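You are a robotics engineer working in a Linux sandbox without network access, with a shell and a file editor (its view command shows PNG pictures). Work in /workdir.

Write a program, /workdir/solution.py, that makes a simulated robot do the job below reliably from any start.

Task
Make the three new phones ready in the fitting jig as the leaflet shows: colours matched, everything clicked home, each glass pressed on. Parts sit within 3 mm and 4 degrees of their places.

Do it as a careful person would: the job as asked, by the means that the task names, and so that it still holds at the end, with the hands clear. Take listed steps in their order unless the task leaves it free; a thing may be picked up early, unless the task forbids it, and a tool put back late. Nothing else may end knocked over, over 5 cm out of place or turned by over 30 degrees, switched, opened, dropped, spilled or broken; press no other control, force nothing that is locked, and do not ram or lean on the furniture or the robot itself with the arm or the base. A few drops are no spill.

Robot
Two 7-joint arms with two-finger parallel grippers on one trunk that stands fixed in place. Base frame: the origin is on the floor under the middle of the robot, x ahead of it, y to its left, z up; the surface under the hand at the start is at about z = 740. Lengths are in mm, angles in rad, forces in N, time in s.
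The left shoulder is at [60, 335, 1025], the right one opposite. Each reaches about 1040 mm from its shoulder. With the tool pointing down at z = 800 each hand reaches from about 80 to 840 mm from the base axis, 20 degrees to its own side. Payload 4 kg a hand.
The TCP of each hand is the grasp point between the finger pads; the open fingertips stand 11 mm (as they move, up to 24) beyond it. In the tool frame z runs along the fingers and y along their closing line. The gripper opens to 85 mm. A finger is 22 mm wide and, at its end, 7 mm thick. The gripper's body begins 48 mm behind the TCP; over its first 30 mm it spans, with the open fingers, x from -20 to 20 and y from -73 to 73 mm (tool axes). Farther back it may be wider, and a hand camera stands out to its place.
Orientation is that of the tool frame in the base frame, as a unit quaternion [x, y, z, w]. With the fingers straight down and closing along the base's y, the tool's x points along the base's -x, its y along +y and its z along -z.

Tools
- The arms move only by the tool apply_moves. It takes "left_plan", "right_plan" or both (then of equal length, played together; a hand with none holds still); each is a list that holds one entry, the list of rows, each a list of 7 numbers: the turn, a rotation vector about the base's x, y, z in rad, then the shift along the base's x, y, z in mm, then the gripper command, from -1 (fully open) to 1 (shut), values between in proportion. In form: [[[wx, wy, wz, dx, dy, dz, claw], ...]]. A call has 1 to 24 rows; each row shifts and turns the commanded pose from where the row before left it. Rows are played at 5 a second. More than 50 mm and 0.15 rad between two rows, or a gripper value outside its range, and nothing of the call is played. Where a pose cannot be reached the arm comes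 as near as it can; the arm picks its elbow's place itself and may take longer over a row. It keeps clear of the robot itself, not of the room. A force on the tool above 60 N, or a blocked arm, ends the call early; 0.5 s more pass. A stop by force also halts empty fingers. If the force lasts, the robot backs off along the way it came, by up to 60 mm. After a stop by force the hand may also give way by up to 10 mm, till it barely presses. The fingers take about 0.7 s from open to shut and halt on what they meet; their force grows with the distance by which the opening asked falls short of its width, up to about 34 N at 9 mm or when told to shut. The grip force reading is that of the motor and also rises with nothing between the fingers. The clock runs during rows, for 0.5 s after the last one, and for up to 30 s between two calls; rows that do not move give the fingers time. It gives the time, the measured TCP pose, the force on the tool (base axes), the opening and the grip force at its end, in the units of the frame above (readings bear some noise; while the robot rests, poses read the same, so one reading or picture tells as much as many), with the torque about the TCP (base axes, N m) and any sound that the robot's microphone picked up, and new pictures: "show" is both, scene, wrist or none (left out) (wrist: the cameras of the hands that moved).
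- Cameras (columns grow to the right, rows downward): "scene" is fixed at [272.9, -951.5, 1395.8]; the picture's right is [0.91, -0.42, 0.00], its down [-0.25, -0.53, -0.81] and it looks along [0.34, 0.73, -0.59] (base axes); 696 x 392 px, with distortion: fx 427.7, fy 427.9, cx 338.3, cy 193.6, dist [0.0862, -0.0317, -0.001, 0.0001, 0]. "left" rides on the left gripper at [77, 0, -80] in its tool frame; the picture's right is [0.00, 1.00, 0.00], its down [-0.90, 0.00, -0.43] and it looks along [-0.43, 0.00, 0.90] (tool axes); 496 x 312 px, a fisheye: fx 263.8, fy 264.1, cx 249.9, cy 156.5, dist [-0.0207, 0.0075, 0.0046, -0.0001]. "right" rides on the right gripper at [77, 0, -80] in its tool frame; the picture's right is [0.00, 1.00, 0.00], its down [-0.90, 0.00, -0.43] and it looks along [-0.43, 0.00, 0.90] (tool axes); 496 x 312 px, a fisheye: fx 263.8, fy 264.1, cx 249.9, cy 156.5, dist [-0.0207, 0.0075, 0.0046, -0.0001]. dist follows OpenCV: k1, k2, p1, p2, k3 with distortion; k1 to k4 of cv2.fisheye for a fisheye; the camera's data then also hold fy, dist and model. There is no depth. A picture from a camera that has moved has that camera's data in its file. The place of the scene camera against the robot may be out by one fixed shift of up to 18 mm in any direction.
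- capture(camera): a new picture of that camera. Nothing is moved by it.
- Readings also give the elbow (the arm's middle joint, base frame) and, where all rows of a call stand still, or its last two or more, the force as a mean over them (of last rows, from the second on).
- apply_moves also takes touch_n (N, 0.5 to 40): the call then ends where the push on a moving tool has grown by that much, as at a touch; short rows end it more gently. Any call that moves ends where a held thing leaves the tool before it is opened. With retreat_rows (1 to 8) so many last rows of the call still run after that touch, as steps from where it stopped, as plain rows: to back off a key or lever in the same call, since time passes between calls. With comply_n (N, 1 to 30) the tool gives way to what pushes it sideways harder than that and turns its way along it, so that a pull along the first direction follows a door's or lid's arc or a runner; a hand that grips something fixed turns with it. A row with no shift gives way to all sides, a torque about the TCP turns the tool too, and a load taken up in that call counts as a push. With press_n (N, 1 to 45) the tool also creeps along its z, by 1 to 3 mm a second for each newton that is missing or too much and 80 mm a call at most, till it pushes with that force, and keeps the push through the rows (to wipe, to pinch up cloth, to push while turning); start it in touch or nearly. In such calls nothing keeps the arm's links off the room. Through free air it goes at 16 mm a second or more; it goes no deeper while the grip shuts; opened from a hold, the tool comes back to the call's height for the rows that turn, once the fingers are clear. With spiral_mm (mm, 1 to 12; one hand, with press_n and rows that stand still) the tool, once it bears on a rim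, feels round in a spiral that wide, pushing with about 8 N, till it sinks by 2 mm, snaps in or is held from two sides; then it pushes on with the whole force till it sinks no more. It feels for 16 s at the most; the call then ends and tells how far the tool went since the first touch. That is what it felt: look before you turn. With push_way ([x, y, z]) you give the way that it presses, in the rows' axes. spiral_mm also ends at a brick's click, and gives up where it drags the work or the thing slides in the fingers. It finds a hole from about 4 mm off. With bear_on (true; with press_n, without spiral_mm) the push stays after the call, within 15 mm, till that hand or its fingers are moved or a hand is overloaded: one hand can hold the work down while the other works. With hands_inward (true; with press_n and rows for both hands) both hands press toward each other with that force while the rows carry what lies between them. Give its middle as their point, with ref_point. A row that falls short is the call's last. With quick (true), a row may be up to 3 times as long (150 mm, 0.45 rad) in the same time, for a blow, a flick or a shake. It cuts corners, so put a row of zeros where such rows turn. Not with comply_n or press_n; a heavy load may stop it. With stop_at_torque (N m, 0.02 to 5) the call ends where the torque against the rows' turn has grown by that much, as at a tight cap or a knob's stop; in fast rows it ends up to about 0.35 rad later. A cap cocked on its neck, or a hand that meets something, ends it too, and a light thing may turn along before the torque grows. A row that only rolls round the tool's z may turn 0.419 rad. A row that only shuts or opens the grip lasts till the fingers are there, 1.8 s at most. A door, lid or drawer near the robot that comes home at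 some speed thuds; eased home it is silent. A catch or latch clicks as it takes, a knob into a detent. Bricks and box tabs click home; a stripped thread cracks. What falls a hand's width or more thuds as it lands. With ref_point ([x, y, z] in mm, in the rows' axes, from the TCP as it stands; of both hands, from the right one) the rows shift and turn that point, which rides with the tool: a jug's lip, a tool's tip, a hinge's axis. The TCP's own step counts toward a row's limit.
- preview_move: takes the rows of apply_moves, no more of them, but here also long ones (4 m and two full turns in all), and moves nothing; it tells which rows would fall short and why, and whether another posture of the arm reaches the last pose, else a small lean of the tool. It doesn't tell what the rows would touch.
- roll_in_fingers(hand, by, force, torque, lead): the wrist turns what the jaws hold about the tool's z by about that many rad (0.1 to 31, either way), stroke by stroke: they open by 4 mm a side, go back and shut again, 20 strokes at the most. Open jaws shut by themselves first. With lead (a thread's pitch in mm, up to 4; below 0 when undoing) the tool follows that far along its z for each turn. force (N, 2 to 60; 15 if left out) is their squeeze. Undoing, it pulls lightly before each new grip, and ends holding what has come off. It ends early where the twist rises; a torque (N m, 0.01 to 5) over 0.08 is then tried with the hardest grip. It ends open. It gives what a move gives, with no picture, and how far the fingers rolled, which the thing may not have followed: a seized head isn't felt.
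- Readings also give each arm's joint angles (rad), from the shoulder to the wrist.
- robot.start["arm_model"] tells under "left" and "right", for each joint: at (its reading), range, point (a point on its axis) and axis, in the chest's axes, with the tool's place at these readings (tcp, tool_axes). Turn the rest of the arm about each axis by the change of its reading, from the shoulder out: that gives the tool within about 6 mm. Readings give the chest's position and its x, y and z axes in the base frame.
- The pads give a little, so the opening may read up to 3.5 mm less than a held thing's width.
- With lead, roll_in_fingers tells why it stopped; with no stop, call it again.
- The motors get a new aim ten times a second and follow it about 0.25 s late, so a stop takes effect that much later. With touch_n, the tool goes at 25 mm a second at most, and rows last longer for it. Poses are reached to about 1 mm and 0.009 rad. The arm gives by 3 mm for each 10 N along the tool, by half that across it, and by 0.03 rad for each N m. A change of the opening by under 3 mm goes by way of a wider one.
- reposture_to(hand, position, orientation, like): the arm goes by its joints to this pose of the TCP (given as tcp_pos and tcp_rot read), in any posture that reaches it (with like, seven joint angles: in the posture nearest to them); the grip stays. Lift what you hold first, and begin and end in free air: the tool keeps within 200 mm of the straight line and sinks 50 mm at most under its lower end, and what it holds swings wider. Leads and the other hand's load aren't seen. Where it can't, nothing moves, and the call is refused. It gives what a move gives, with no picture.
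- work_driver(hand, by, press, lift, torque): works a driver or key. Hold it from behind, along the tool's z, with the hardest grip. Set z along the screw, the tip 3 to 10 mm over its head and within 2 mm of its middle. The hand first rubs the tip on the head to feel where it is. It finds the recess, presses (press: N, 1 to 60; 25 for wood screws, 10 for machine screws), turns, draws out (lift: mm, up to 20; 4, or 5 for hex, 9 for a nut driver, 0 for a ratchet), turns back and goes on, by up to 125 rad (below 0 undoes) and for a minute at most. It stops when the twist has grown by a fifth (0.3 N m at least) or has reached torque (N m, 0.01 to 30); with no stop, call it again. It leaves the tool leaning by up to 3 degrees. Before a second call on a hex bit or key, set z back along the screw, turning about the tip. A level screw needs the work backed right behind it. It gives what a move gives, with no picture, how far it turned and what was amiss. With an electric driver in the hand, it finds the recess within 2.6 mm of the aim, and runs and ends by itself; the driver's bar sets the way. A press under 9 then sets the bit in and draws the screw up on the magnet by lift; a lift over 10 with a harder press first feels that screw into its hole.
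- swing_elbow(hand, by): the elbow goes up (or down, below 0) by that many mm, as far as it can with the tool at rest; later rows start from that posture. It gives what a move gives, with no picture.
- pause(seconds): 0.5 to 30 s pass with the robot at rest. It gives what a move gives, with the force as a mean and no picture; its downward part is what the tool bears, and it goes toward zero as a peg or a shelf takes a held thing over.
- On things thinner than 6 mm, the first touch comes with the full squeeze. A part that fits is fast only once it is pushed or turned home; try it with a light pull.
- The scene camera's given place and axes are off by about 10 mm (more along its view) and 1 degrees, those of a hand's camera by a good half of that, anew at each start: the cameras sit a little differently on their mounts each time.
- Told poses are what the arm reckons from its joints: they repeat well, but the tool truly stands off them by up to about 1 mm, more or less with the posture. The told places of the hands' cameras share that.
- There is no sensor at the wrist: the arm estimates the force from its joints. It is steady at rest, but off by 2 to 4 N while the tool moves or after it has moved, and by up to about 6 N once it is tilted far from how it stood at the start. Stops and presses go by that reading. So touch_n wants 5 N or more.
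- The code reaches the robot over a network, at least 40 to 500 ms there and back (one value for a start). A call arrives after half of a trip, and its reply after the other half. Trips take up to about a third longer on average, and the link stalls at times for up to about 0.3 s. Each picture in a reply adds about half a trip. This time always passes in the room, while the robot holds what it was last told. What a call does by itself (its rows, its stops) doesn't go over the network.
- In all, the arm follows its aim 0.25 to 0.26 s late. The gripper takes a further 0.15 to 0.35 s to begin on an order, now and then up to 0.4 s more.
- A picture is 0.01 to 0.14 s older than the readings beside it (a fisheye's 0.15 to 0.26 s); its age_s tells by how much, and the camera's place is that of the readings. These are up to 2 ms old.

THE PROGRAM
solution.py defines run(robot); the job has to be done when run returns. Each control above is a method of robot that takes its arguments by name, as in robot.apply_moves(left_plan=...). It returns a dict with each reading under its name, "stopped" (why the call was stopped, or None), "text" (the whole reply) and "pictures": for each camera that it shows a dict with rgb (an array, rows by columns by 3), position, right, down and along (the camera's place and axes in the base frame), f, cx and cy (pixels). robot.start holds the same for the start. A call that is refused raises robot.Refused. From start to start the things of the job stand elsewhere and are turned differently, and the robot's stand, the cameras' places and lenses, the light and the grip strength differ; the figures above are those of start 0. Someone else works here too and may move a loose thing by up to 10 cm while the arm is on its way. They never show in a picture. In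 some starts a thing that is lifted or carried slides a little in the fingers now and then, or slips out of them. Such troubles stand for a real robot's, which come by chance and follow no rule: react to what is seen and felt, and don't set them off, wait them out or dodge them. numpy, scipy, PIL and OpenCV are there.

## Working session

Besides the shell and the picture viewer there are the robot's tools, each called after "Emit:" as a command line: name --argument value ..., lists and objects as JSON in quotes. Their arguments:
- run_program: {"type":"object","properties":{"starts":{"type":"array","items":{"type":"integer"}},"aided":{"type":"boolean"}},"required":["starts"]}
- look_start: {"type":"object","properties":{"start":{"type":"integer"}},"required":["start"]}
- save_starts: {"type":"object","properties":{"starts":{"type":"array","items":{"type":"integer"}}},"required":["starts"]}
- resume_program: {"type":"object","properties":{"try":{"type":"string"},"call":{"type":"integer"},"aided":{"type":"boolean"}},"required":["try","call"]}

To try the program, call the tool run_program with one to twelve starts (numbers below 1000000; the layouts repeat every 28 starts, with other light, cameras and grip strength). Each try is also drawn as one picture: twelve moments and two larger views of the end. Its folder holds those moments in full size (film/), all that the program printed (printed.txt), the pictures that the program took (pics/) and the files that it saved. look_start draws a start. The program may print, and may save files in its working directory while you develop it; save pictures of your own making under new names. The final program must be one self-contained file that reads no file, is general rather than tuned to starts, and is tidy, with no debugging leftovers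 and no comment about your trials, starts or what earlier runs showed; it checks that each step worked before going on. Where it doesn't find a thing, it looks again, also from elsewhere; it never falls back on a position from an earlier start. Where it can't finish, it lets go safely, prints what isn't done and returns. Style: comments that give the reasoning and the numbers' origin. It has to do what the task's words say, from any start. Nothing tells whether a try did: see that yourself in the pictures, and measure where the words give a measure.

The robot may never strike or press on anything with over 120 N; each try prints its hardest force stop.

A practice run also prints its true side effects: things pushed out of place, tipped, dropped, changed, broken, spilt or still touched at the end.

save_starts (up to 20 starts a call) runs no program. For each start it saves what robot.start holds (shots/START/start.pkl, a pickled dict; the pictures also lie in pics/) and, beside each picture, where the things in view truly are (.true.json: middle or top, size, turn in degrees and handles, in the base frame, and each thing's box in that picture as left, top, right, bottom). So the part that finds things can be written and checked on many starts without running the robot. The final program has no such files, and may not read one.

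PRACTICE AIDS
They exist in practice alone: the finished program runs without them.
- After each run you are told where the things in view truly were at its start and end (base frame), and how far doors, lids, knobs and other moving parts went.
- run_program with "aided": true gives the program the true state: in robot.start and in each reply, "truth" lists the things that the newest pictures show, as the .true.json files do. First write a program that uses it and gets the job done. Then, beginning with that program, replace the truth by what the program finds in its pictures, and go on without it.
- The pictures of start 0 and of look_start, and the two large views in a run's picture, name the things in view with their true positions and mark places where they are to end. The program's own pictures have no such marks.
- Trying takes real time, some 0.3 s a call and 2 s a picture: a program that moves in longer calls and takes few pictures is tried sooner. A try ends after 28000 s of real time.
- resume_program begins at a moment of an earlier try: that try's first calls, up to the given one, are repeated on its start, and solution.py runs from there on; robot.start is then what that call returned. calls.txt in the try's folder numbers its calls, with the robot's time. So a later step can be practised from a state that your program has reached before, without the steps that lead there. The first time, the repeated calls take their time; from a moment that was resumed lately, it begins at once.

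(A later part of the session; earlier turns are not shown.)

View /workdir/v/m.png

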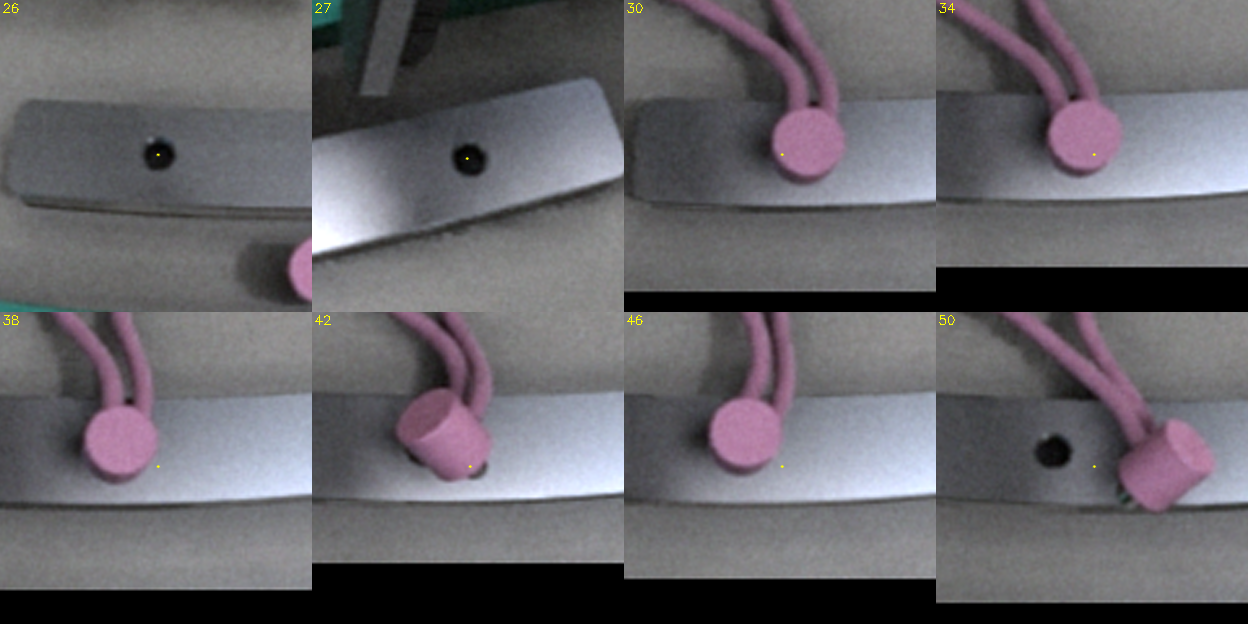

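```bash
cd /workdir; ls; wc -l src/*.py; cat src/a_base.py src/b_hand.py
```

```text
build.py
calib0.py
geo.py
lib0.py
lib1.py
mont.py
pics
pr.sh
rot.py
runs
shots
solution.py
src
start0
t1.py
t10.py
t11.py
t2.py
t3.py
t4.py
t5.py
t6.py
t7.py
t8.py
t9.py
t_col.py
t_mask.py
tt.py
v
x
  130 src/a_base.py
  274 src/b_hand.py
  254 src/c_view.py
  126 src/d_jig.py
  217 src/e_parts.py
  169 src/f_buttons.py
  213 src/g_room.py
  216 src/h_flat.py
  259 src/i_straps.py
   80 src/j_job.py
 1938 total
"""Make three phones ready in the fitting jig, in the order of the leaflet.

The leaflet's steps: cases into the bays of their colour (eyelet away from the
robot), phones into the cases, bumpers onto the phones, glasses into the bumpers,
and each strap's button into the eyelet of the case of its colour.

Everything is found with the hand cameras, whose mounts are first calibrated on
the jig. Each part is looked at right before it is gripped, again in the fingers
before it is set down, and once more after it has been let go.

Lengths are in mm, angles in rad, forces in N. Sizes of things were measured in
close pictures and by touch; those of the robot come from its description.
"""
from dataclasses import dataclass, replace
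from functools import cache, cached_property
from itertools import permutations, product

import cv2
import numpy as np
from scipy.spatial.transform import Rotation

TABLE = 740.0
X, Y, Z = np.eye(3)


class Setback(Exception):
    """A step did not work out; the caller looks again and tries anew."""


# ---------------------------------------------------------------- geometry

def unit(v):
    return v / np.maximum(np.linalg.norm(v, axis=-1, keepdims=True), 1e-9)


def turn(vector):
    return Rotation.from_rotvec(vector).as_matrix()


def wrap(angle):
    return (angle + np.pi) % (2 * np.pi) - np.pi


def ramp(value, zero, one):
    return np.clip((value - zero) / (one - zero), 0, 1).astype(np.float32)


def heading(angle):
    return np.array([np.cos(angle), np.sin(angle), 0.0])


def swing(a, b):
    """The shortest rotation vector that takes direction a to direction b."""
    axis = np.cross(a, b)
    return unit(axis) * np.arctan2(np.linalg.norm(axis), a @ b)


def angle_between(a, b):
    return float(np.linalg.norm(swing(a, b)))


def flat_distance(a, b):
    return np.linalg.norm((np.asarray(a) - b)[..., :2], axis=-1)


@dataclass
class Pose:
    """A frame: its origin p and its axes, the columns of R. Both may be arrays of many."""
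    p: np.ndarray
    R: np.ndarray

    @staticmethod
    def level(x, y, z, yaw=0.0):
        return Pose(np.array([x, y, z], float), turn(Z * yaw))

    def __matmul__(self, other):
        return Pose((self.R @ other.p[..., None])[..., 0] + self.p, self.R @ other.R)

    def __getitem__(self, index):
        return Pose(self.p[index], self.R[index])

    def place(self, points):
        return np.asarray(points, float) @ self.R.T + self.p

    def local(self, points):
        return (np.asarray(points, float) - self.p) @ self.R

    def inverse(self):
        return Pose(-self.p @ self.R, self.R.T)

    def shifted(self, by):
        return Pose(self.p + by, self.R)

    def raised(self, by):
        return self.shifted(Z * by)

    def varied(self, six):
        """Shifted (mm) and turned (mrad) along its own axes."""
        return self @ Pose(np.asarray(six[:3], float), turn(np.asarray(six[3:6]) / 1000))

    def reversed(self):
        return Pose(self.p, self.R @ turn(Z * np.pi))

    @property
    def yaw(self):
        return float(np.arctan2(self.R[1, 0], self.R[0, 0]))

    @property
    def tilt(self):
        return angle_between(Z, self.R[:, 2])


def rounded_outline(length, width, radius, step):
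    """Points about `step` apart round a rounded rectangle, and their outward normals."""
    a, b = length / 2 - radius, width / 2 - radius
    points, normals = [], []
    for k, corner in enumerate([(a, b), (-a, b), (-a, -b), (a, -b)]):
        corner = np.array([*corner, 0.0])
        count = max(1, round(radius * np.pi / 2 / step))
        for t in (np.arange(count) + 0.5) / count:
            normals.append(heading((k + t) * np.pi / 2))
            points.append(corner + radius * normals[-1])
        side = 2 * (b if k % 2 else a)
        count = round(side / step)
        for t in (np.arange(count) + 0.5) / max(count, 1):
            normals.append(heading((k + 1) * np.pi / 2))
            points.append(corner + radius * normals[-1] + t * side * heading((k + 2) * np.pi / 2))
    return np.array(points), np.array(normals)


# ---------------------------------------------------------------- the hands

DOWN = np.diag([-1.0, 1.0, -1.0])      # fingers down, closing along y, camera toward the robot
CAMERA_IN_TOOL = np.array([77.0, 0.0, -80.0])
OPEN = 85.0
REST = np.zeros(6)                     # a row that stands still
FINGER_HALF = 11.0
# Link lengths, from the joint axes in the arm's model. Stretched, the first two make 735;
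# the arm stops a little before that, and its force estimate needs a bent elbow.
UPPER_ARM, FOREARM, WRIST_TO_TCP = 421.0, 314.5, 309.5
WRIST_SPAN = (300.0, 712.0)
WRIST_BEND = 1.95                      # the sixth joint ends at 2.04
LEAFLET_HALF, LEAFLET_LEAN = 210.0, 0.54    # half its width; how far it leans back per mm up
WRIST_ROLL = 3.35                      # the last joint ends at 3.05; the elbow's swing adds to it


def tip_reach(opening):
    """How far the fingertips stand beyond the TCP; they swing out as they shut."""
    return float(np.interp(opening, [0, 14, 28, 40, 50, 62, 75, 85],
                           [23.9, 24.2, 23.6, 22.4, 20.8, 18.2, 14.6, 11.0]))


@cache
def hand_hull(opening):
    """Points round the fingers, the gripper's body, the wrist and the camera, in the tool frame."""
    inner, tip = opening / 2, tip_reach(opening)
    corners = [(x, y, z) for x in np.linspace(-FINGER_HALF, FINGER_HALF, 7)
               for y, z in ((inner, tip), (inner + 3.5, tip), (inner + 7, tip), (inner + 14, tip - 12))]
    corners += [(x * end, y, z) for end in (1, -1)
                for x, y, z in ((18, inner + 32, tip - 45), (20, 73, -48), (40, 73, -80), (48, 48, -130), (50, 50, -220))]
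    corners += [(98, 25, -65), (65, 25, -60)]
    return np.array([(x, y * side, z) for x, y, z in corners for side in (1, -1)], float)


def hand_sweep(opening, width):
    """The same for all the room that the fingers take up as they shut."""
    return np.concatenate([hand_hull(opening), hand_hull(width)])


def tool_axes(yaw, lean=(0.0, 0.0, 0.0)):
    return turn(lean) @ turn(Z * yaw) @ DOWN


def yaw_and_lean(axes):
    """The inverse of tool_axes."""
    lean = swing(-Z, axes[:, 2])
    upright = turn(-lean) @ axes @ DOWN
    return float(np.arctan2(upright[1, 0], upright[0, 0])), lean


class Hand:
    """One arm. It keeps the commanded pose, since every row counts on from that."""

    def __init__(self, robot, side):
        self.robot, self.side = robot, side
        self.sign = 1 if side == "left" else -1
        self.shoulder = np.array([60.0, 335.0 * self.sign, 1025.0])
        self.reading = robot.start
        self.mount = np.zeros(6)       # the camera's offset from its told place, mm and mrad
        self.white = None              # the table's colour as this camera shows it
        self.leaflet = None            # the middle of the leaflet's foot, once that is known
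        self.jig = None                # the jig as this arm reckons it; its own errors cancel
        self.opening = OPEN
        self.heard = ""
        self.load = None               # what the fingers hold
        self.resync()

    # -- readings

    @property
    def pose(self):
        return Pose(np.array(self.reading[f"{self.side}_tcp_pos"], float),
                    Rotation.from_quat(self.reading[f"{self.side}_tcp_rot"]).as_matrix())

    @property
    def width(self):
        return float(self.reading[f"{self.side}_gripper_width"])

    def resync(self):
        """Take the measured pose for the commanded one; true in free air only."""
        self.aim = self.pose
        last_joint = self.reading[f"{self.side}_joint angles"][6]
        rough = self.bearing(self.aim.p) + self.sign * (np.pi - last_joint)
        self.yaw = rough + wrap(yaw_and_lean(self.aim.R)[0] - rough)    # whole turns included

    def listen(self):
        """Forget the sounds so far."""
        self.heard = ""

    def has_heard(self, sound):
        return sound is not None and sound in self.heard

    def look(self):
        return View(self.robot.capture(camera=self.side)["pictures"][self.side], self)

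    # -- what the arm can reach

    def bearing(self, point):
        return float(np.arctan2(*(point - self.shoulder)[1::-1]))

    def wrist(self, pose):
        """Shoulder-to-wrist distance, wrist bend and wrist roll with the elbow up."""
        axis = pose.R[..., 2]
        span = pose.p - WRIST_TO_TCP * axis - self.shoulder
        length = np.linalg.norm(span, axis=-1, keepdims=True)
        along = (UPPER_ARM ** 2 - FOREARM ** 2 + length ** 2) / (2 * length)
        up = unit(Z - span * span[..., 2:] / length ** 2)
        forearm = unit(span - span / length * along - up * np.sqrt(np.maximum(UPPER_ARM ** 2 - along ** 2, 0)))
        hinge = (np.cross(forearm, axis)[..., None, :] @ pose.R)[..., 0, :]
        bend = np.arccos(np.clip((forearm * axis).sum(-1), -1, 1))
        return length[..., 0], bend, np.arctan2(-self.sign * hinge[..., 0], -hinge[..., 1])

    def strain(self, pose):
        """A cost that grows toward the arm's limits, and is endless out of its reach."""
        length, bend, roll = self.wrist(pose)
        # Near zero bend the wrist's joints line up and would have to spin round.
        fine = (WRIST_SPAN[0] < length) & (length < WRIST_SPAN[1]) & (0.3 < bend) & (bend < WRIST_BEND)
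        cost = ramp(length, 690, 712) ** 2 + ramp(bend, 0.55, 0.3) ** 2 + 0.7 * ramp(abs(roll), 2.9, np.pi)
        return np.where(fine, 0.7 * cost, np.inf)

    def leaflet_gap(self, pose, opening):
        """The room left between the hand and the leaflet."""
        if self.leaflet is None:
            return np.inf
        x, y, z = self.leaflet.local(pose.place(hand_hull(opening))).T
        return np.maximum((LEAFLET_LEAN * z - x) / np.hypot(1, LEAFLET_LEAN), abs(y) - LEAFLET_HALF).min()

    def drawn_in(self, pose):
        """The pose, moved toward the shoulder till it is in reach and off the leaflet."""
        inward = -heading(self.bearing(pose.p))
        while ((self.wrist(pose)[0] > WRIST_SPAN[1] - 1 or self.leaflet_gap(pose, self.opening) < 10)
               and flat_distance(pose.p, self.shoulder) > 300):
            pose = pose.shifted(3 * inward)
        return pose

    def leaning_out(self, pose):
        """The pose, leaning about the TCP as far as it takes to reach it."""
        about = np.cross(heading(self.bearing(pose.p)), Z)
        for _ in range(10):
            if self.wrist(pose)[0] > WRIST_SPAN[1] - 1:
                pose = Pose(pose.p, turn(0.03 * about) @ pose.R)
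        return self.drawn_in(pose)

    def wound_yaw(self, pose):
        """The pose's yaw, with as many whole turns as keep the last joint in its range."""
        yaw = yaw_and_lean(pose.R)[0]
        middle = self.bearing(pose.p) + self.sign * np.pi
        middle += wrap(yaw + self.sign * self.wrist(pose)[2] - middle)
        return yaw if abs(yaw - middle) < WRIST_ROLL else middle + wrap(yaw - middle)

    def easy_yaw(self, point):
        """The yaw nearest to zero that leaves the last joint short of its end."""
        return self.sign * max(0.0, self.sign * self.bearing(point) + 0.15)

    # -- moves

    def play(self, rows, **options):
        """Play rows of (turn, shift) with the present opening, 24 to a call."""
        claw = 1 - 2 * self.opening / OPEN
        for first in range(0, len(rows), 24):
            plan = [[*map(float, row), claw] for row in rows[first:first + 24]]
            self.reading = self.robot.apply_moves(**{f"{self.side}_plan": [plan]}, **options)
            self.heard += "".join(line for line in self.reading["text"].splitlines()
                                  if line.startswith("heard"))
            if self.reading["stopped"]:
                break
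        return self.reading["stopped"]

    def way_to(self, goal, step, yaw=None):
        """Poses from the commanded one to goal, and the last one's yaw; yaw and lean change evenly."""
        near = self.yaw if yaw is None else yaw
        yaw = near + wrap(yaw_and_lean(goal.R)[0] - near)
        lean_from, lean_to = yaw_and_lean(self.aim.R)[1], yaw_and_lean(goal.R)[1]
        turning = np.hypot(yaw - self.yaw, np.linalg.norm(lean_to - lean_from))
        count = int(np.ceil(max(np.linalg.norm(goal.p - self.aim.p) / step, turning / 0.125, 1)))
        return [Pose(self.aim.p + t * (goal.p - self.aim.p),
                     tool_axes(self.yaw + t * (yaw - self.yaw), lean_from + t * (lean_to - lean_from)))
                for t in np.arange(1, count + 1) / count], yaw

    def rows_to(self, goal, step, yaw=None):
        poses, self.yaw = self.way_to(goal, step, yaw)
        rows = [[*Rotation.from_matrix(after.R @ before.R.T).as_rotvec(), *(after.p - before.p)]
                for before, after in zip([self.aim] + poses, poses)]
        self.aim = goal
        return rows

    def glide(self, rows):
        """Play rows through free air, and check that the hand got there."""
        stopped = self.play(rows)
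        miss = self.aim.inverse() @ self.pose
        self.resync()
        if stopped or np.linalg.norm(miss.p) > 5 or Rotation.from_matrix(miss.R).magnitude() > 0.04:
            raise Setback(f"the {self.side} hand fell short of its goal ({stopped})")

    def move(self, goal, step=45.0):
        """A short straight move."""
        self.glide(self.rows_to(goal, step) + [REST])

    def home_in(self, goal):
        """The same, and then once more to take up the 1 mm or so that the arm lags by."""
        self.move(goal, 20.0)
        self.move(goal)

    def travel(self, goal, height):
        """Up to `height` if the hand is lower, across while it turns, and down to the goal.

        The arm follows 0.25 s late, so it rests for a row at each corner.
        """
        rows, yaw = [], self.wound_yaw(goal)
        if self.aim.p[2] < height - 5:
            rows += self.rows_to(self.drawn_in(self.aim.raised(height - self.aim.p[2])), 30) + [REST]
        above = self.drawn_in(goal.raised(height - goal.p[2])) if goal.p[2] < height - 5 else goal
        if min(self.leaflet_gap(pose, self.opening) for pose in self.way_to(above, 20, yaw)[0]) < 5:
            # Turning, the camera sweeps a circle of 100 mm; that is done well before the leaflet.
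            for pose, its_yaw in ((self.aim, None), (above, yaw)):
                rows += self.rows_to(pose.shifted(X * min(self.leaflet.p[0] - 120 - pose.p[0], 0)), 45, its_yaw) + [REST]
        rows += self.rows_to(above, 45, yaw) + [REST]
        if above is not goal:
            rows += self.rows_to(goal, 30) + [REST]
        self.glide(rows)

    def set_opening(self, opening):
        self.opening = opening
        self.play([REST])
        return self.width

    def descend(self, goal, touch=6.0, step=1.5):
        """Creep to goal till something is touched. Gives how much of the way was left."""
        way = unit(goal.p - self.aim.p)
        if self.play(self.rows_to(goal, step), touch_n=touch):
            self.aim = goal.shifted(way * ((self.pose.p - goal.p) @ way))
        return float((goal.p - self.pose.p) @ way)

    def press(self, force, rows=5, **options):
        """Push straight down. The command ends deep in the work: lift, then resync."""
        self.play([REST] * rows, press_n=force, push_way=[0, 0, -1], **options)

    def ease_off(self):
        """Take the push off the work, lest the fingers jump down as they open; the arm gives 0.3 mm a newton."""
        push = self.reading[f"{self.side}_wrist_force"][2]
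        if push > 6:
            self.play([[0, 0, 0, 0, 0, 0.3 * (push - 3)], REST])

    def lift(self, by):
        """Straight up from wherever a press or a stop has left the hand."""
        count = int(np.ceil(by / 15))
        stopped = self.play([[0, 0, 0, 0, 0, by / count]] * count + [REST])
        self.resync()
        if stopped:
            raise Setback(f"the {self.side} hand was stopped as it rose ({stopped})")

    def park(self):
        """Out to its own side, clear of the other arm's work."""
        spot = np.array([360.0, 520.0 * self.sign, 1000.0])
        if np.linalg.norm(self.aim.p - spot) > 10:
            self.travel(Pose(spot, tool_axes(self.easy_yaw(spot))), 900.0)

    def view_pose(self, target, height, back=0.3, aside=0.0, yaw=None):
        """A pose with the camera `height` over target, and back * height short of it.

        With the fingers straight down the camera looks 0.44 rad ahead, and what lies
        between -0.15 and 0.6 rad is clear of the fingers. For far things the tool leans.
        """
        yaw = self.easy_yaw(target) if yaw is None else yaw
        outward = heading(self.bearing(target))
        for lean in (0.0, 0.08, 0.16, 0.24):
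            camera = target + height * (Z - back * heading(yaw) + aside * heading(yaw + np.pi / 2) - lean * outward)
            axes = tool_axes(yaw, lean * np.cross(outward, Z))
            pose = Pose(camera - axes @ CAMERA_IN_TOOL, axes)
            if self.strain(pose) < np.inf:
                break
        return self.drawn_in(pose)
```

```bash
cd /workdir; cat src/i_straps.py src/j_job.py
```

```text
# ---------------------------------------------------------------- the straps
# The straps lie anywhere, also in the cases and on the jig, and their buttons may be tipped
# over. So each button is first stood in the strap holder behind its bay, strap away from the
# jig. That clears the way, and leaves a short move to the eyelet for the leaflet's last step.

BUTTON_WIDTH = 2 * BUTTON_RADIUS
BITE = 3.5                             # the grip's middle: this far under the top, and inside the tips
CORD_ROOT = np.array([(x, y, -3.0) for x in (8, 12) for y in (-3.5, 3.5)])
STRAP_ASIDE = 0.9                      # within this of straight ahead, a strap misses the jig and the next hole


def button_grips(button):
    """All ways to grip a button's top, as poses of the tool in its frame, and their costs."""
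    level = np.cross(button.R[:, 2], Z) @ button.R     # the closing line that is level comes first
    spins = np.arctan2(-level[0], level[1]) + np.arange(24) * np.pi / 12
    spin, pitch, along = np.array(list(product(spins, np.arange(-14, 15) * 0.13, (-6.5, -4, 0, 4, 6.5)))).T
    axes = turn(spin[:, None] * Z) @ turn(pitch[:, None] * Y) @ DOWN
    tip = tip_reach(BUTTON_WIDTH)
    grips = Pose((BUTTON_HALF - BITE) * Z - axes[..., 0] * along[:, None] - axes[..., 2] * (tip - BITE), axes)
    x, y, z = ((CORD_ROOT - grips.p[:, None]) @ axes).transpose(2, 0, 1)
    on_cord = np.minimum(np.minimum(FINGER_HALF + 3 - abs(x), tip + 3 - z), abs(y) - 5).max(1).clip(0)
    lowest = grips.p[:, 2] + tip * axes[:, 2, 2] - FINGER_HALF * abs(axes[:, 2, 0])
    keep = lowest > 2.5 - BUTTON_HALF  # the fingers stay over whatever the button is set on
    return grips[keep], (0.5 * on_cord ** 2 + 0.5 * (along / 6.5) ** 2)[keep]


def stances(headings, tilts):
    """A button's axes for all these ways of its strap and of leaning; with heading and lean."""
    leans = [tilt * heading(k * np.pi / 4) for tilt in tilts for k in range(8 if tilt else 1)]
    way, lean = map(np.array, zip(*product(headings, leans)))
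    return turn(lean) @ turn(way[:, None] * Z), way, np.linalg.norm(lean, axis=1)


def pinned(mouth, axes, tilt):
    """Poses of a button with its pin in a hole; leaning, its rim keeps it a little higher."""
    return Pose(mouth + (BUTTON_RADIUS * np.sin(tilt) - 4)[:, None] * Z + (BUTTON_HALF + 4) * axes[..., 2], axes)


def in_holder(room, hand, colour):
    """Poses for a button in the holder, and their costs. A pin 0.3 askew still goes in."""
    axes, way, tilt = stances(wrap(np.arange(24) * np.pi / 12), (0, 0.14, 0.3))
    # With its strap the wrong way it takes a second go to turn it.
    cost = np.where(abs(way) < STRAP_ASIDE - 0.2, (way / 0.6) ** 2, 6) + (tilt / 0.14) ** 2
    return pinned(room.hole(hand, colour), axes, tilt), cost


def in_eyelet(room, hand, colour):
    axes, way, tilt = stances(np.arange(-4, 5) * np.pi / 12, (0, 0.06))
    return pinned(room.eyelet(hand, colour) + Z, axes, tilt), (way / 0.6) ** 2 + (tilt / 0.04) ** 2


def on_table(spot):
    """Poses for a button on the table: as upright as may be, else with its top toward the robot."""
    axes, way, tilt = stances(wrap(np.arange(24) * np.pi / 12), (0, 0.4, 0.75, 1.1, np.pi / 2))
    height = BUTTON_HALF * np.cos(tilt) + np.maximum(PIN * np.cos(tilt), BUTTON_RADIUS * np.sin(tilt))
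    return Pose(spot + height[:, None] * Z, axes), 4 * tilt ** 2 + 2 * axes[:, 0, 2] + 0.1 * abs(way)


def plan_button(room, colour, goals_for):
    """The best Hold for taking a button to one of goals_for(hand), and that goal; or None."""
    strap = room.straps[colour]
    boxes, sweep = room.obstacles(but=strap), hand_sweep(BUTTON_WIDTH + SLACK, BUTTON_WIDTH)
    grips, grip_cost = button_grips(strap.pose)
    best, plan = np.inf, None

    def burden(hand, tools, most):
        lean = np.arccos(np.clip(-tools.R[..., 2, 2], -1, 1))
        return np.where(lean < most, (lean / 0.4) ** 2, np.inf) + hand.strain(tools)

    def blocked(hand, tool):
        return crowding(tool.place(sweep), boxes) + (np.inf if hand.leaflet_gap(tool, 30.0) < 5 else 0)

    for hand in room.hands:
        tools = strap.pose @ grips
        taking = grip_cost + burden(hand, tools, 0.55) + 0.5 * (hand is not room.hand)
        for k in np.flatnonzero(taking < np.inf):
            taking[k] += blocked(hand, tools[k])
        kept = np.argsort(taking)[:min(300, (taking < np.inf).sum())]
        goals, goal_cost = goals_for(hand)
        ends = goals[None] @ grips[kept, None]
        total = taking[kept, None] + goal_cost + burden(hand, ends, 0.75)
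        for k, g in zip(*np.unravel_index(np.argsort(total, axis=None)[:3000], total.shape)):
            if total[k, g] >= best:
                break
            cost = total[k, g] + blocked(hand, ends[k, g])
            if cost < best:
                best, plan = cost, (Hold(hand, tools[kept[k]], grips[kept[k]], strap, BUTTON_WIDTH), goals[g])
    return plan


def button_hints(room, colour):
    """Places to look for a button, from the likeliest to a new survey of the table."""
    strap = room.straps[colour]
    if strap.pose is not None:
        yield strap.pose.p
        hand = room.hand
        hand.travel(hand.view_pose(strap.pose.p, 270, 0.35), CARRY)
        yield from (thickest for thickest, _ in room.strap_patches(hand.look(), colour, strap.pose.p, (170, 170))[:2])
        room.look_round()
    patches = [thickest for thickest, _ in room.strap_patches(room.survey, colour, *FIELD)]
    # In or on the case of its own colour, a strap hardly shows in the survey.
    cases = [thing.pose.p for thing in room.loose if thing.part.feature == colour]
    yield from patches[:1] + cases + patches[1:4]
    room.look_round()
    yield from (thickest for thickest, _ in room.strap_patches(room.survey, colour, *FIELD)[:3])


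def views_round(hand, point):
    """Three close pictures, far enough apart to tell height and lean."""
    hand.set_opening(OPEN)
    views = []
    for back, aside in ((0.35, 0.45), (0.35, -0.45), (0.05, 0.0)):
        hand.travel(hand.view_pose(np.array([*point[:2], TABLE + 12]), 145, back, aside), 800 if views else CARRY)
        views.append(hand.look())
    return views


def locate_button(room, colour):
    """Find a strap's button and its cord in close pictures."""
    strap = room.straps[colour]
    for near in button_hints(room, colour):
        for _ in range(2):
            views = views_round(room.hand_near(near), near)
            avoid = [place for name, place in room.blanks if name == strap.name]
            for case in [thing for thing in room.loose if thing.part.feature == colour]:
                if flat_distance(case.pose.p, near) < 200:
                    find_again(room, case, views[2])
                avoid += [way.place(Case.EYELET - 2 * Z) for way in (case.pose, case.pose.reversed())]
            pose, score = find_button(views, colour, near, 75, avoid + [room.eyelet(room.hand, colour) - 5 * Z])
            if score < 0.33:
                break
            if flat_distance(pose.p, near) < 40:
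                strap.pose, strap.views = pose, views
                patches = room.strap_patches(Survey(views), colour, pose.p, (100, 100))
                strap.cord = np.concatenate([pose.p[None], *(points for _, points in patches[:2])])
                return
            near = pose.p              # at the pictures' edge: look at it squarely
    raise Setback(f"the {strap.name} was not found")


def take_button(room, hold):
    """Grip a button and lift it just clear."""
    hand, strap = room.use(hold.hand), hold.thing
    hand.set_opening(BUTTON_WIDTH + SLACK)
    hand.travel(hold.tool.raised(18), CARRY)
    # A last look from just above shows whether it has been moved.
    scorer = ButtonView(hand.look(), strap.colour)
    score, centre, _ = polish_button([scorer], strap.pose.p, strap.pose.R[:, 2])
    if scorer.blob(strap.pose.p[None])[0][0] and score < 0.2:
        raise Setback(f"the {strap.name} has moved")
    hand.move(hold.tool.raised(14))
    if hand.descend(hold.tool, touch=6, step=2.0) > 2.5:
        raise Setback(f"the fingers met something over the {strap.name}")
    hand.set_opening(0.0)
    if not hold.firm:
        raise Setback(f"the fingers missed the {strap.name}")
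    hand.load = hold
    hand.lift(14)


def carry_button(hold, goal):
    """High enough for the 75 mm strap to hang free; then down beyond the goal and back to it,
    so that the strap is drawn out behind the button and not under its pin."""
    hand, tool = hold.hand, goal @ hold.grip
    beyond = tool.shifted(45 * heading(goal.yaw) + 30 * Z)
    hand.travel(hand.leaning_out(beyond), TABLE + 135)
    hand.move(tool.raised(20), 12.0)


def set_button(hold, goal, push=0.0):
    """Lower the pin into its hole, feeling for it if it lands on the rim, and push it home."""
    hand, tool = hold.hand, goal @ hold.grip
    hand.home_in(tool.raised(9))
    if hand.descend(tool.raised(-2), touch=5, step=1.0) > 5:
        hand.press(9, spiral_mm=5)
    if push:
        hand.press(push)
    let_go(hold)


def lay_button_aside(room, hold, goal):
    carry_button(hold, goal)
    hold.hand.descend((goal @ hold.grip).raised(-1), touch=5)
    let_go(hold)


def is_parked(room, colour):
    """Whether a button stands in its hole with its strap clear of the jig's bays and eyelets."""
    strap = room.straps[colour]
    return (flat_distance(strap.pose.place(-11 * Z), room.hole(room.hand, colour)) < 4 and strap.pose.tilt < 0.4
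            and abs(strap.pose.yaw) < STRAP_ASIDE + 0.5
            and (room.hand.jig.local(strap.cord)[:, 0] < 82).sum() < 4)


def hole_is_free(room, colour):
    hole = room.hole(room.hand, colour)
    return all(flat_distance(strap.cord, hole).min() > 18 for strap in room.straps.values() if strap.colour != colour)


def park_strap(room, colour):
    """Stand a button in the holder. It takes a stop on the table if it lies flat, if it is out
    of one hand's reach, or if another strap covers its hole; then False says to come back."""
    for _ in range(4):
        locate_button(room, colour)
        if is_parked(room, colour):
            return True
        free = hole_is_free(room, colour)
        plan = plan_button(room, colour, lambda hand: in_holder(room, hand, colour)) if free else None
        if plan:
            take_button(room, plan[0])
            carry_button(*plan)
            set_button(*plan)
            continue
        strap = room.straps[colour]
        spot = room.free_spot(room.hole(room.hand, colour) * [0, 1, 1] + 440 * X, 50, 50, but=strap)
        plan = plan_button(room, colour, lambda hand: on_table(spot))
        if plan is None:
            raise Setback(f"the {strap.name} cannot be gripped where it lies")
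        take_button(room, plan[0])
        lay_button_aside(room, *plan)
        strap.cord = strap.pose.place([[x, 0, 0] for x in range(0, 80, 10)])
        if not free:
            return False
    raise Setback(f"the {colour} strap would not stand in the holder")


def is_pinned(room, colour):
    """Whether a button stands in its case's eyelet."""
    pose, eyelet = room.straps[colour].pose, room.eyelet(room.hand, colour)
    return flat_distance(pose.place(-11 * Z), eyelet) < 3.5 and pose.p[2] < eyelet[2] + BUTTON_HALF + 5


def pin_strap(room, colour):
    """One try at pinning a strap's button into its case's eyelet."""
    strap = room.straps[colour]
    locate_button(room, colour)
    if not is_pinned(room, colour):
        plan = plan_button(room, colour, lambda hand: in_eyelet(room, hand, colour))
        if plan is None:
            park_strap(room, colour)
            raise Setback(f"the {strap.name} had to be set upright first")
        hold, goal = plan
        take_button(room, hold)
        if flat_distance(strap.pose.p, goal.p) > 90:
            carry_button(hold, goal)
        else:
            hold.hand.travel((goal @ hold.grip).raised(20), (goal @ hold.grip).p[2] + 20)
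        hold.hand.listen()
        set_button(hold, goal, push=13.0)              # it snaps at about 5 N
        strap.clicked = hold.hand.has_heard("snap")
        locate_button(room, colour)
    if is_pinned(room, colour) and not strap.clicked:
        room.hand.listen()
        push_on(room.hand, room.eyelet(room.hand, colour) + [4, 0, 2 * BUTTON_HALF + 1], 0.0, 15.0)
        strap.clicked = room.hand.has_heard("snap")
    if not (is_pinned(room, colour) and strap.clicked):
        raise Setback(f"the {strap.name} did not click home")


# ---------------------------------------------------------------- the job

def recover(room):
    """After a setback: rise, lay down what is still held, and note where it is."""
    hand = room.hand
    hold = hand.load
    if hold is None:
        if hand.opening < 60:
            hand.set_opening(min(max(hand.width, hand.opening) + 8, OPEN))
        hand.lift(30)
    elif not hold.firm:
        let_go(hold)
        pose = hold.thing.pose
        hold.thing.pose = Pose.level(*pose.p[:2], TABLE, pose.yaw)
    else:
        hand.lift(20)
        if isinstance(hold.thing, Loose):
            put_aside(room, hold)
        else:
            spot = room.free_spot(hand.aim.p, 50, 50, but=hold.thing)
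            pose = hand.aim @ hold.grip.inverse()
            lay_button_aside(room, hold, Pose(spot + 11 * Z, pose.R))


def persist(room, tries, step, *arguments):
    """Try a step till it works. Gives its result, or None when it is given up."""
    setbacks = (Setback, room.hand.robot.Refused)
    for _ in range(tries):
        try:
            return step(room, *arguments) is not False
        except setbacks as why:
            print(f"Setback: {why}.")
        for _ in range(3):
            try:
                recover(room)
                break
            except setbacks as why:
                print(f"Setback while letting go: {why}.")
    return None


def clear_straps(room):
    """Stand all buttons in the holder: first those whose hole is free, and of those the nearest."""
    waiting = list(COLOURS)
    for _ in range(8):
        if waiting:
            colour = min(waiting, key=lambda colour: (
                not hole_is_free(room, colour), flat_distance(room.straps[colour].cord, room.hole(room.hand, colour)).min()))
            if persist(room, 5, park_strap, colour) is not False:
                waiting.remove(colour)


def assemble(room, undone):
    """The leaflet's steps in their order, each for all three bays."""
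    layers = [[Case(colour) for colour in COLOURS], [Phone()] * 3, [Bumper()] * 3, [Glass()] * 3]
    for part in layers[0] + [layer[0] for layer in layers[1:]]:
        room.search(part)
    room.note_straps()
    clear_straps(room)
    for level, layer in enumerate(layers):
        for colour, part in zip(COLOURS, layer):
            if len(room.seated[colour]) == level and persist(room, 8, fit_part, part, colour):
                undone.remove((colour, part.name))
    for colour in COLOURS:
        if room.seated[colour] and persist(room, 6, pin_strap, colour):
            undone.remove((colour, "strap"))


def run(robot):
    room = Room(robot)
    undone = [(colour, name) for colour in COLOURS for name in (f"{colour} case", "phone", "bumper", "glass", "strap")]
    if persist(room, 3, Room.learn):
        assemble(room, undone)
    persist(room, 3, Room.withdraw)
    for colour, name in undone:
        print(f"Not done: the {name} in the {colour} bay.")
    if not undone:
        print("All three phones are ready.")
```

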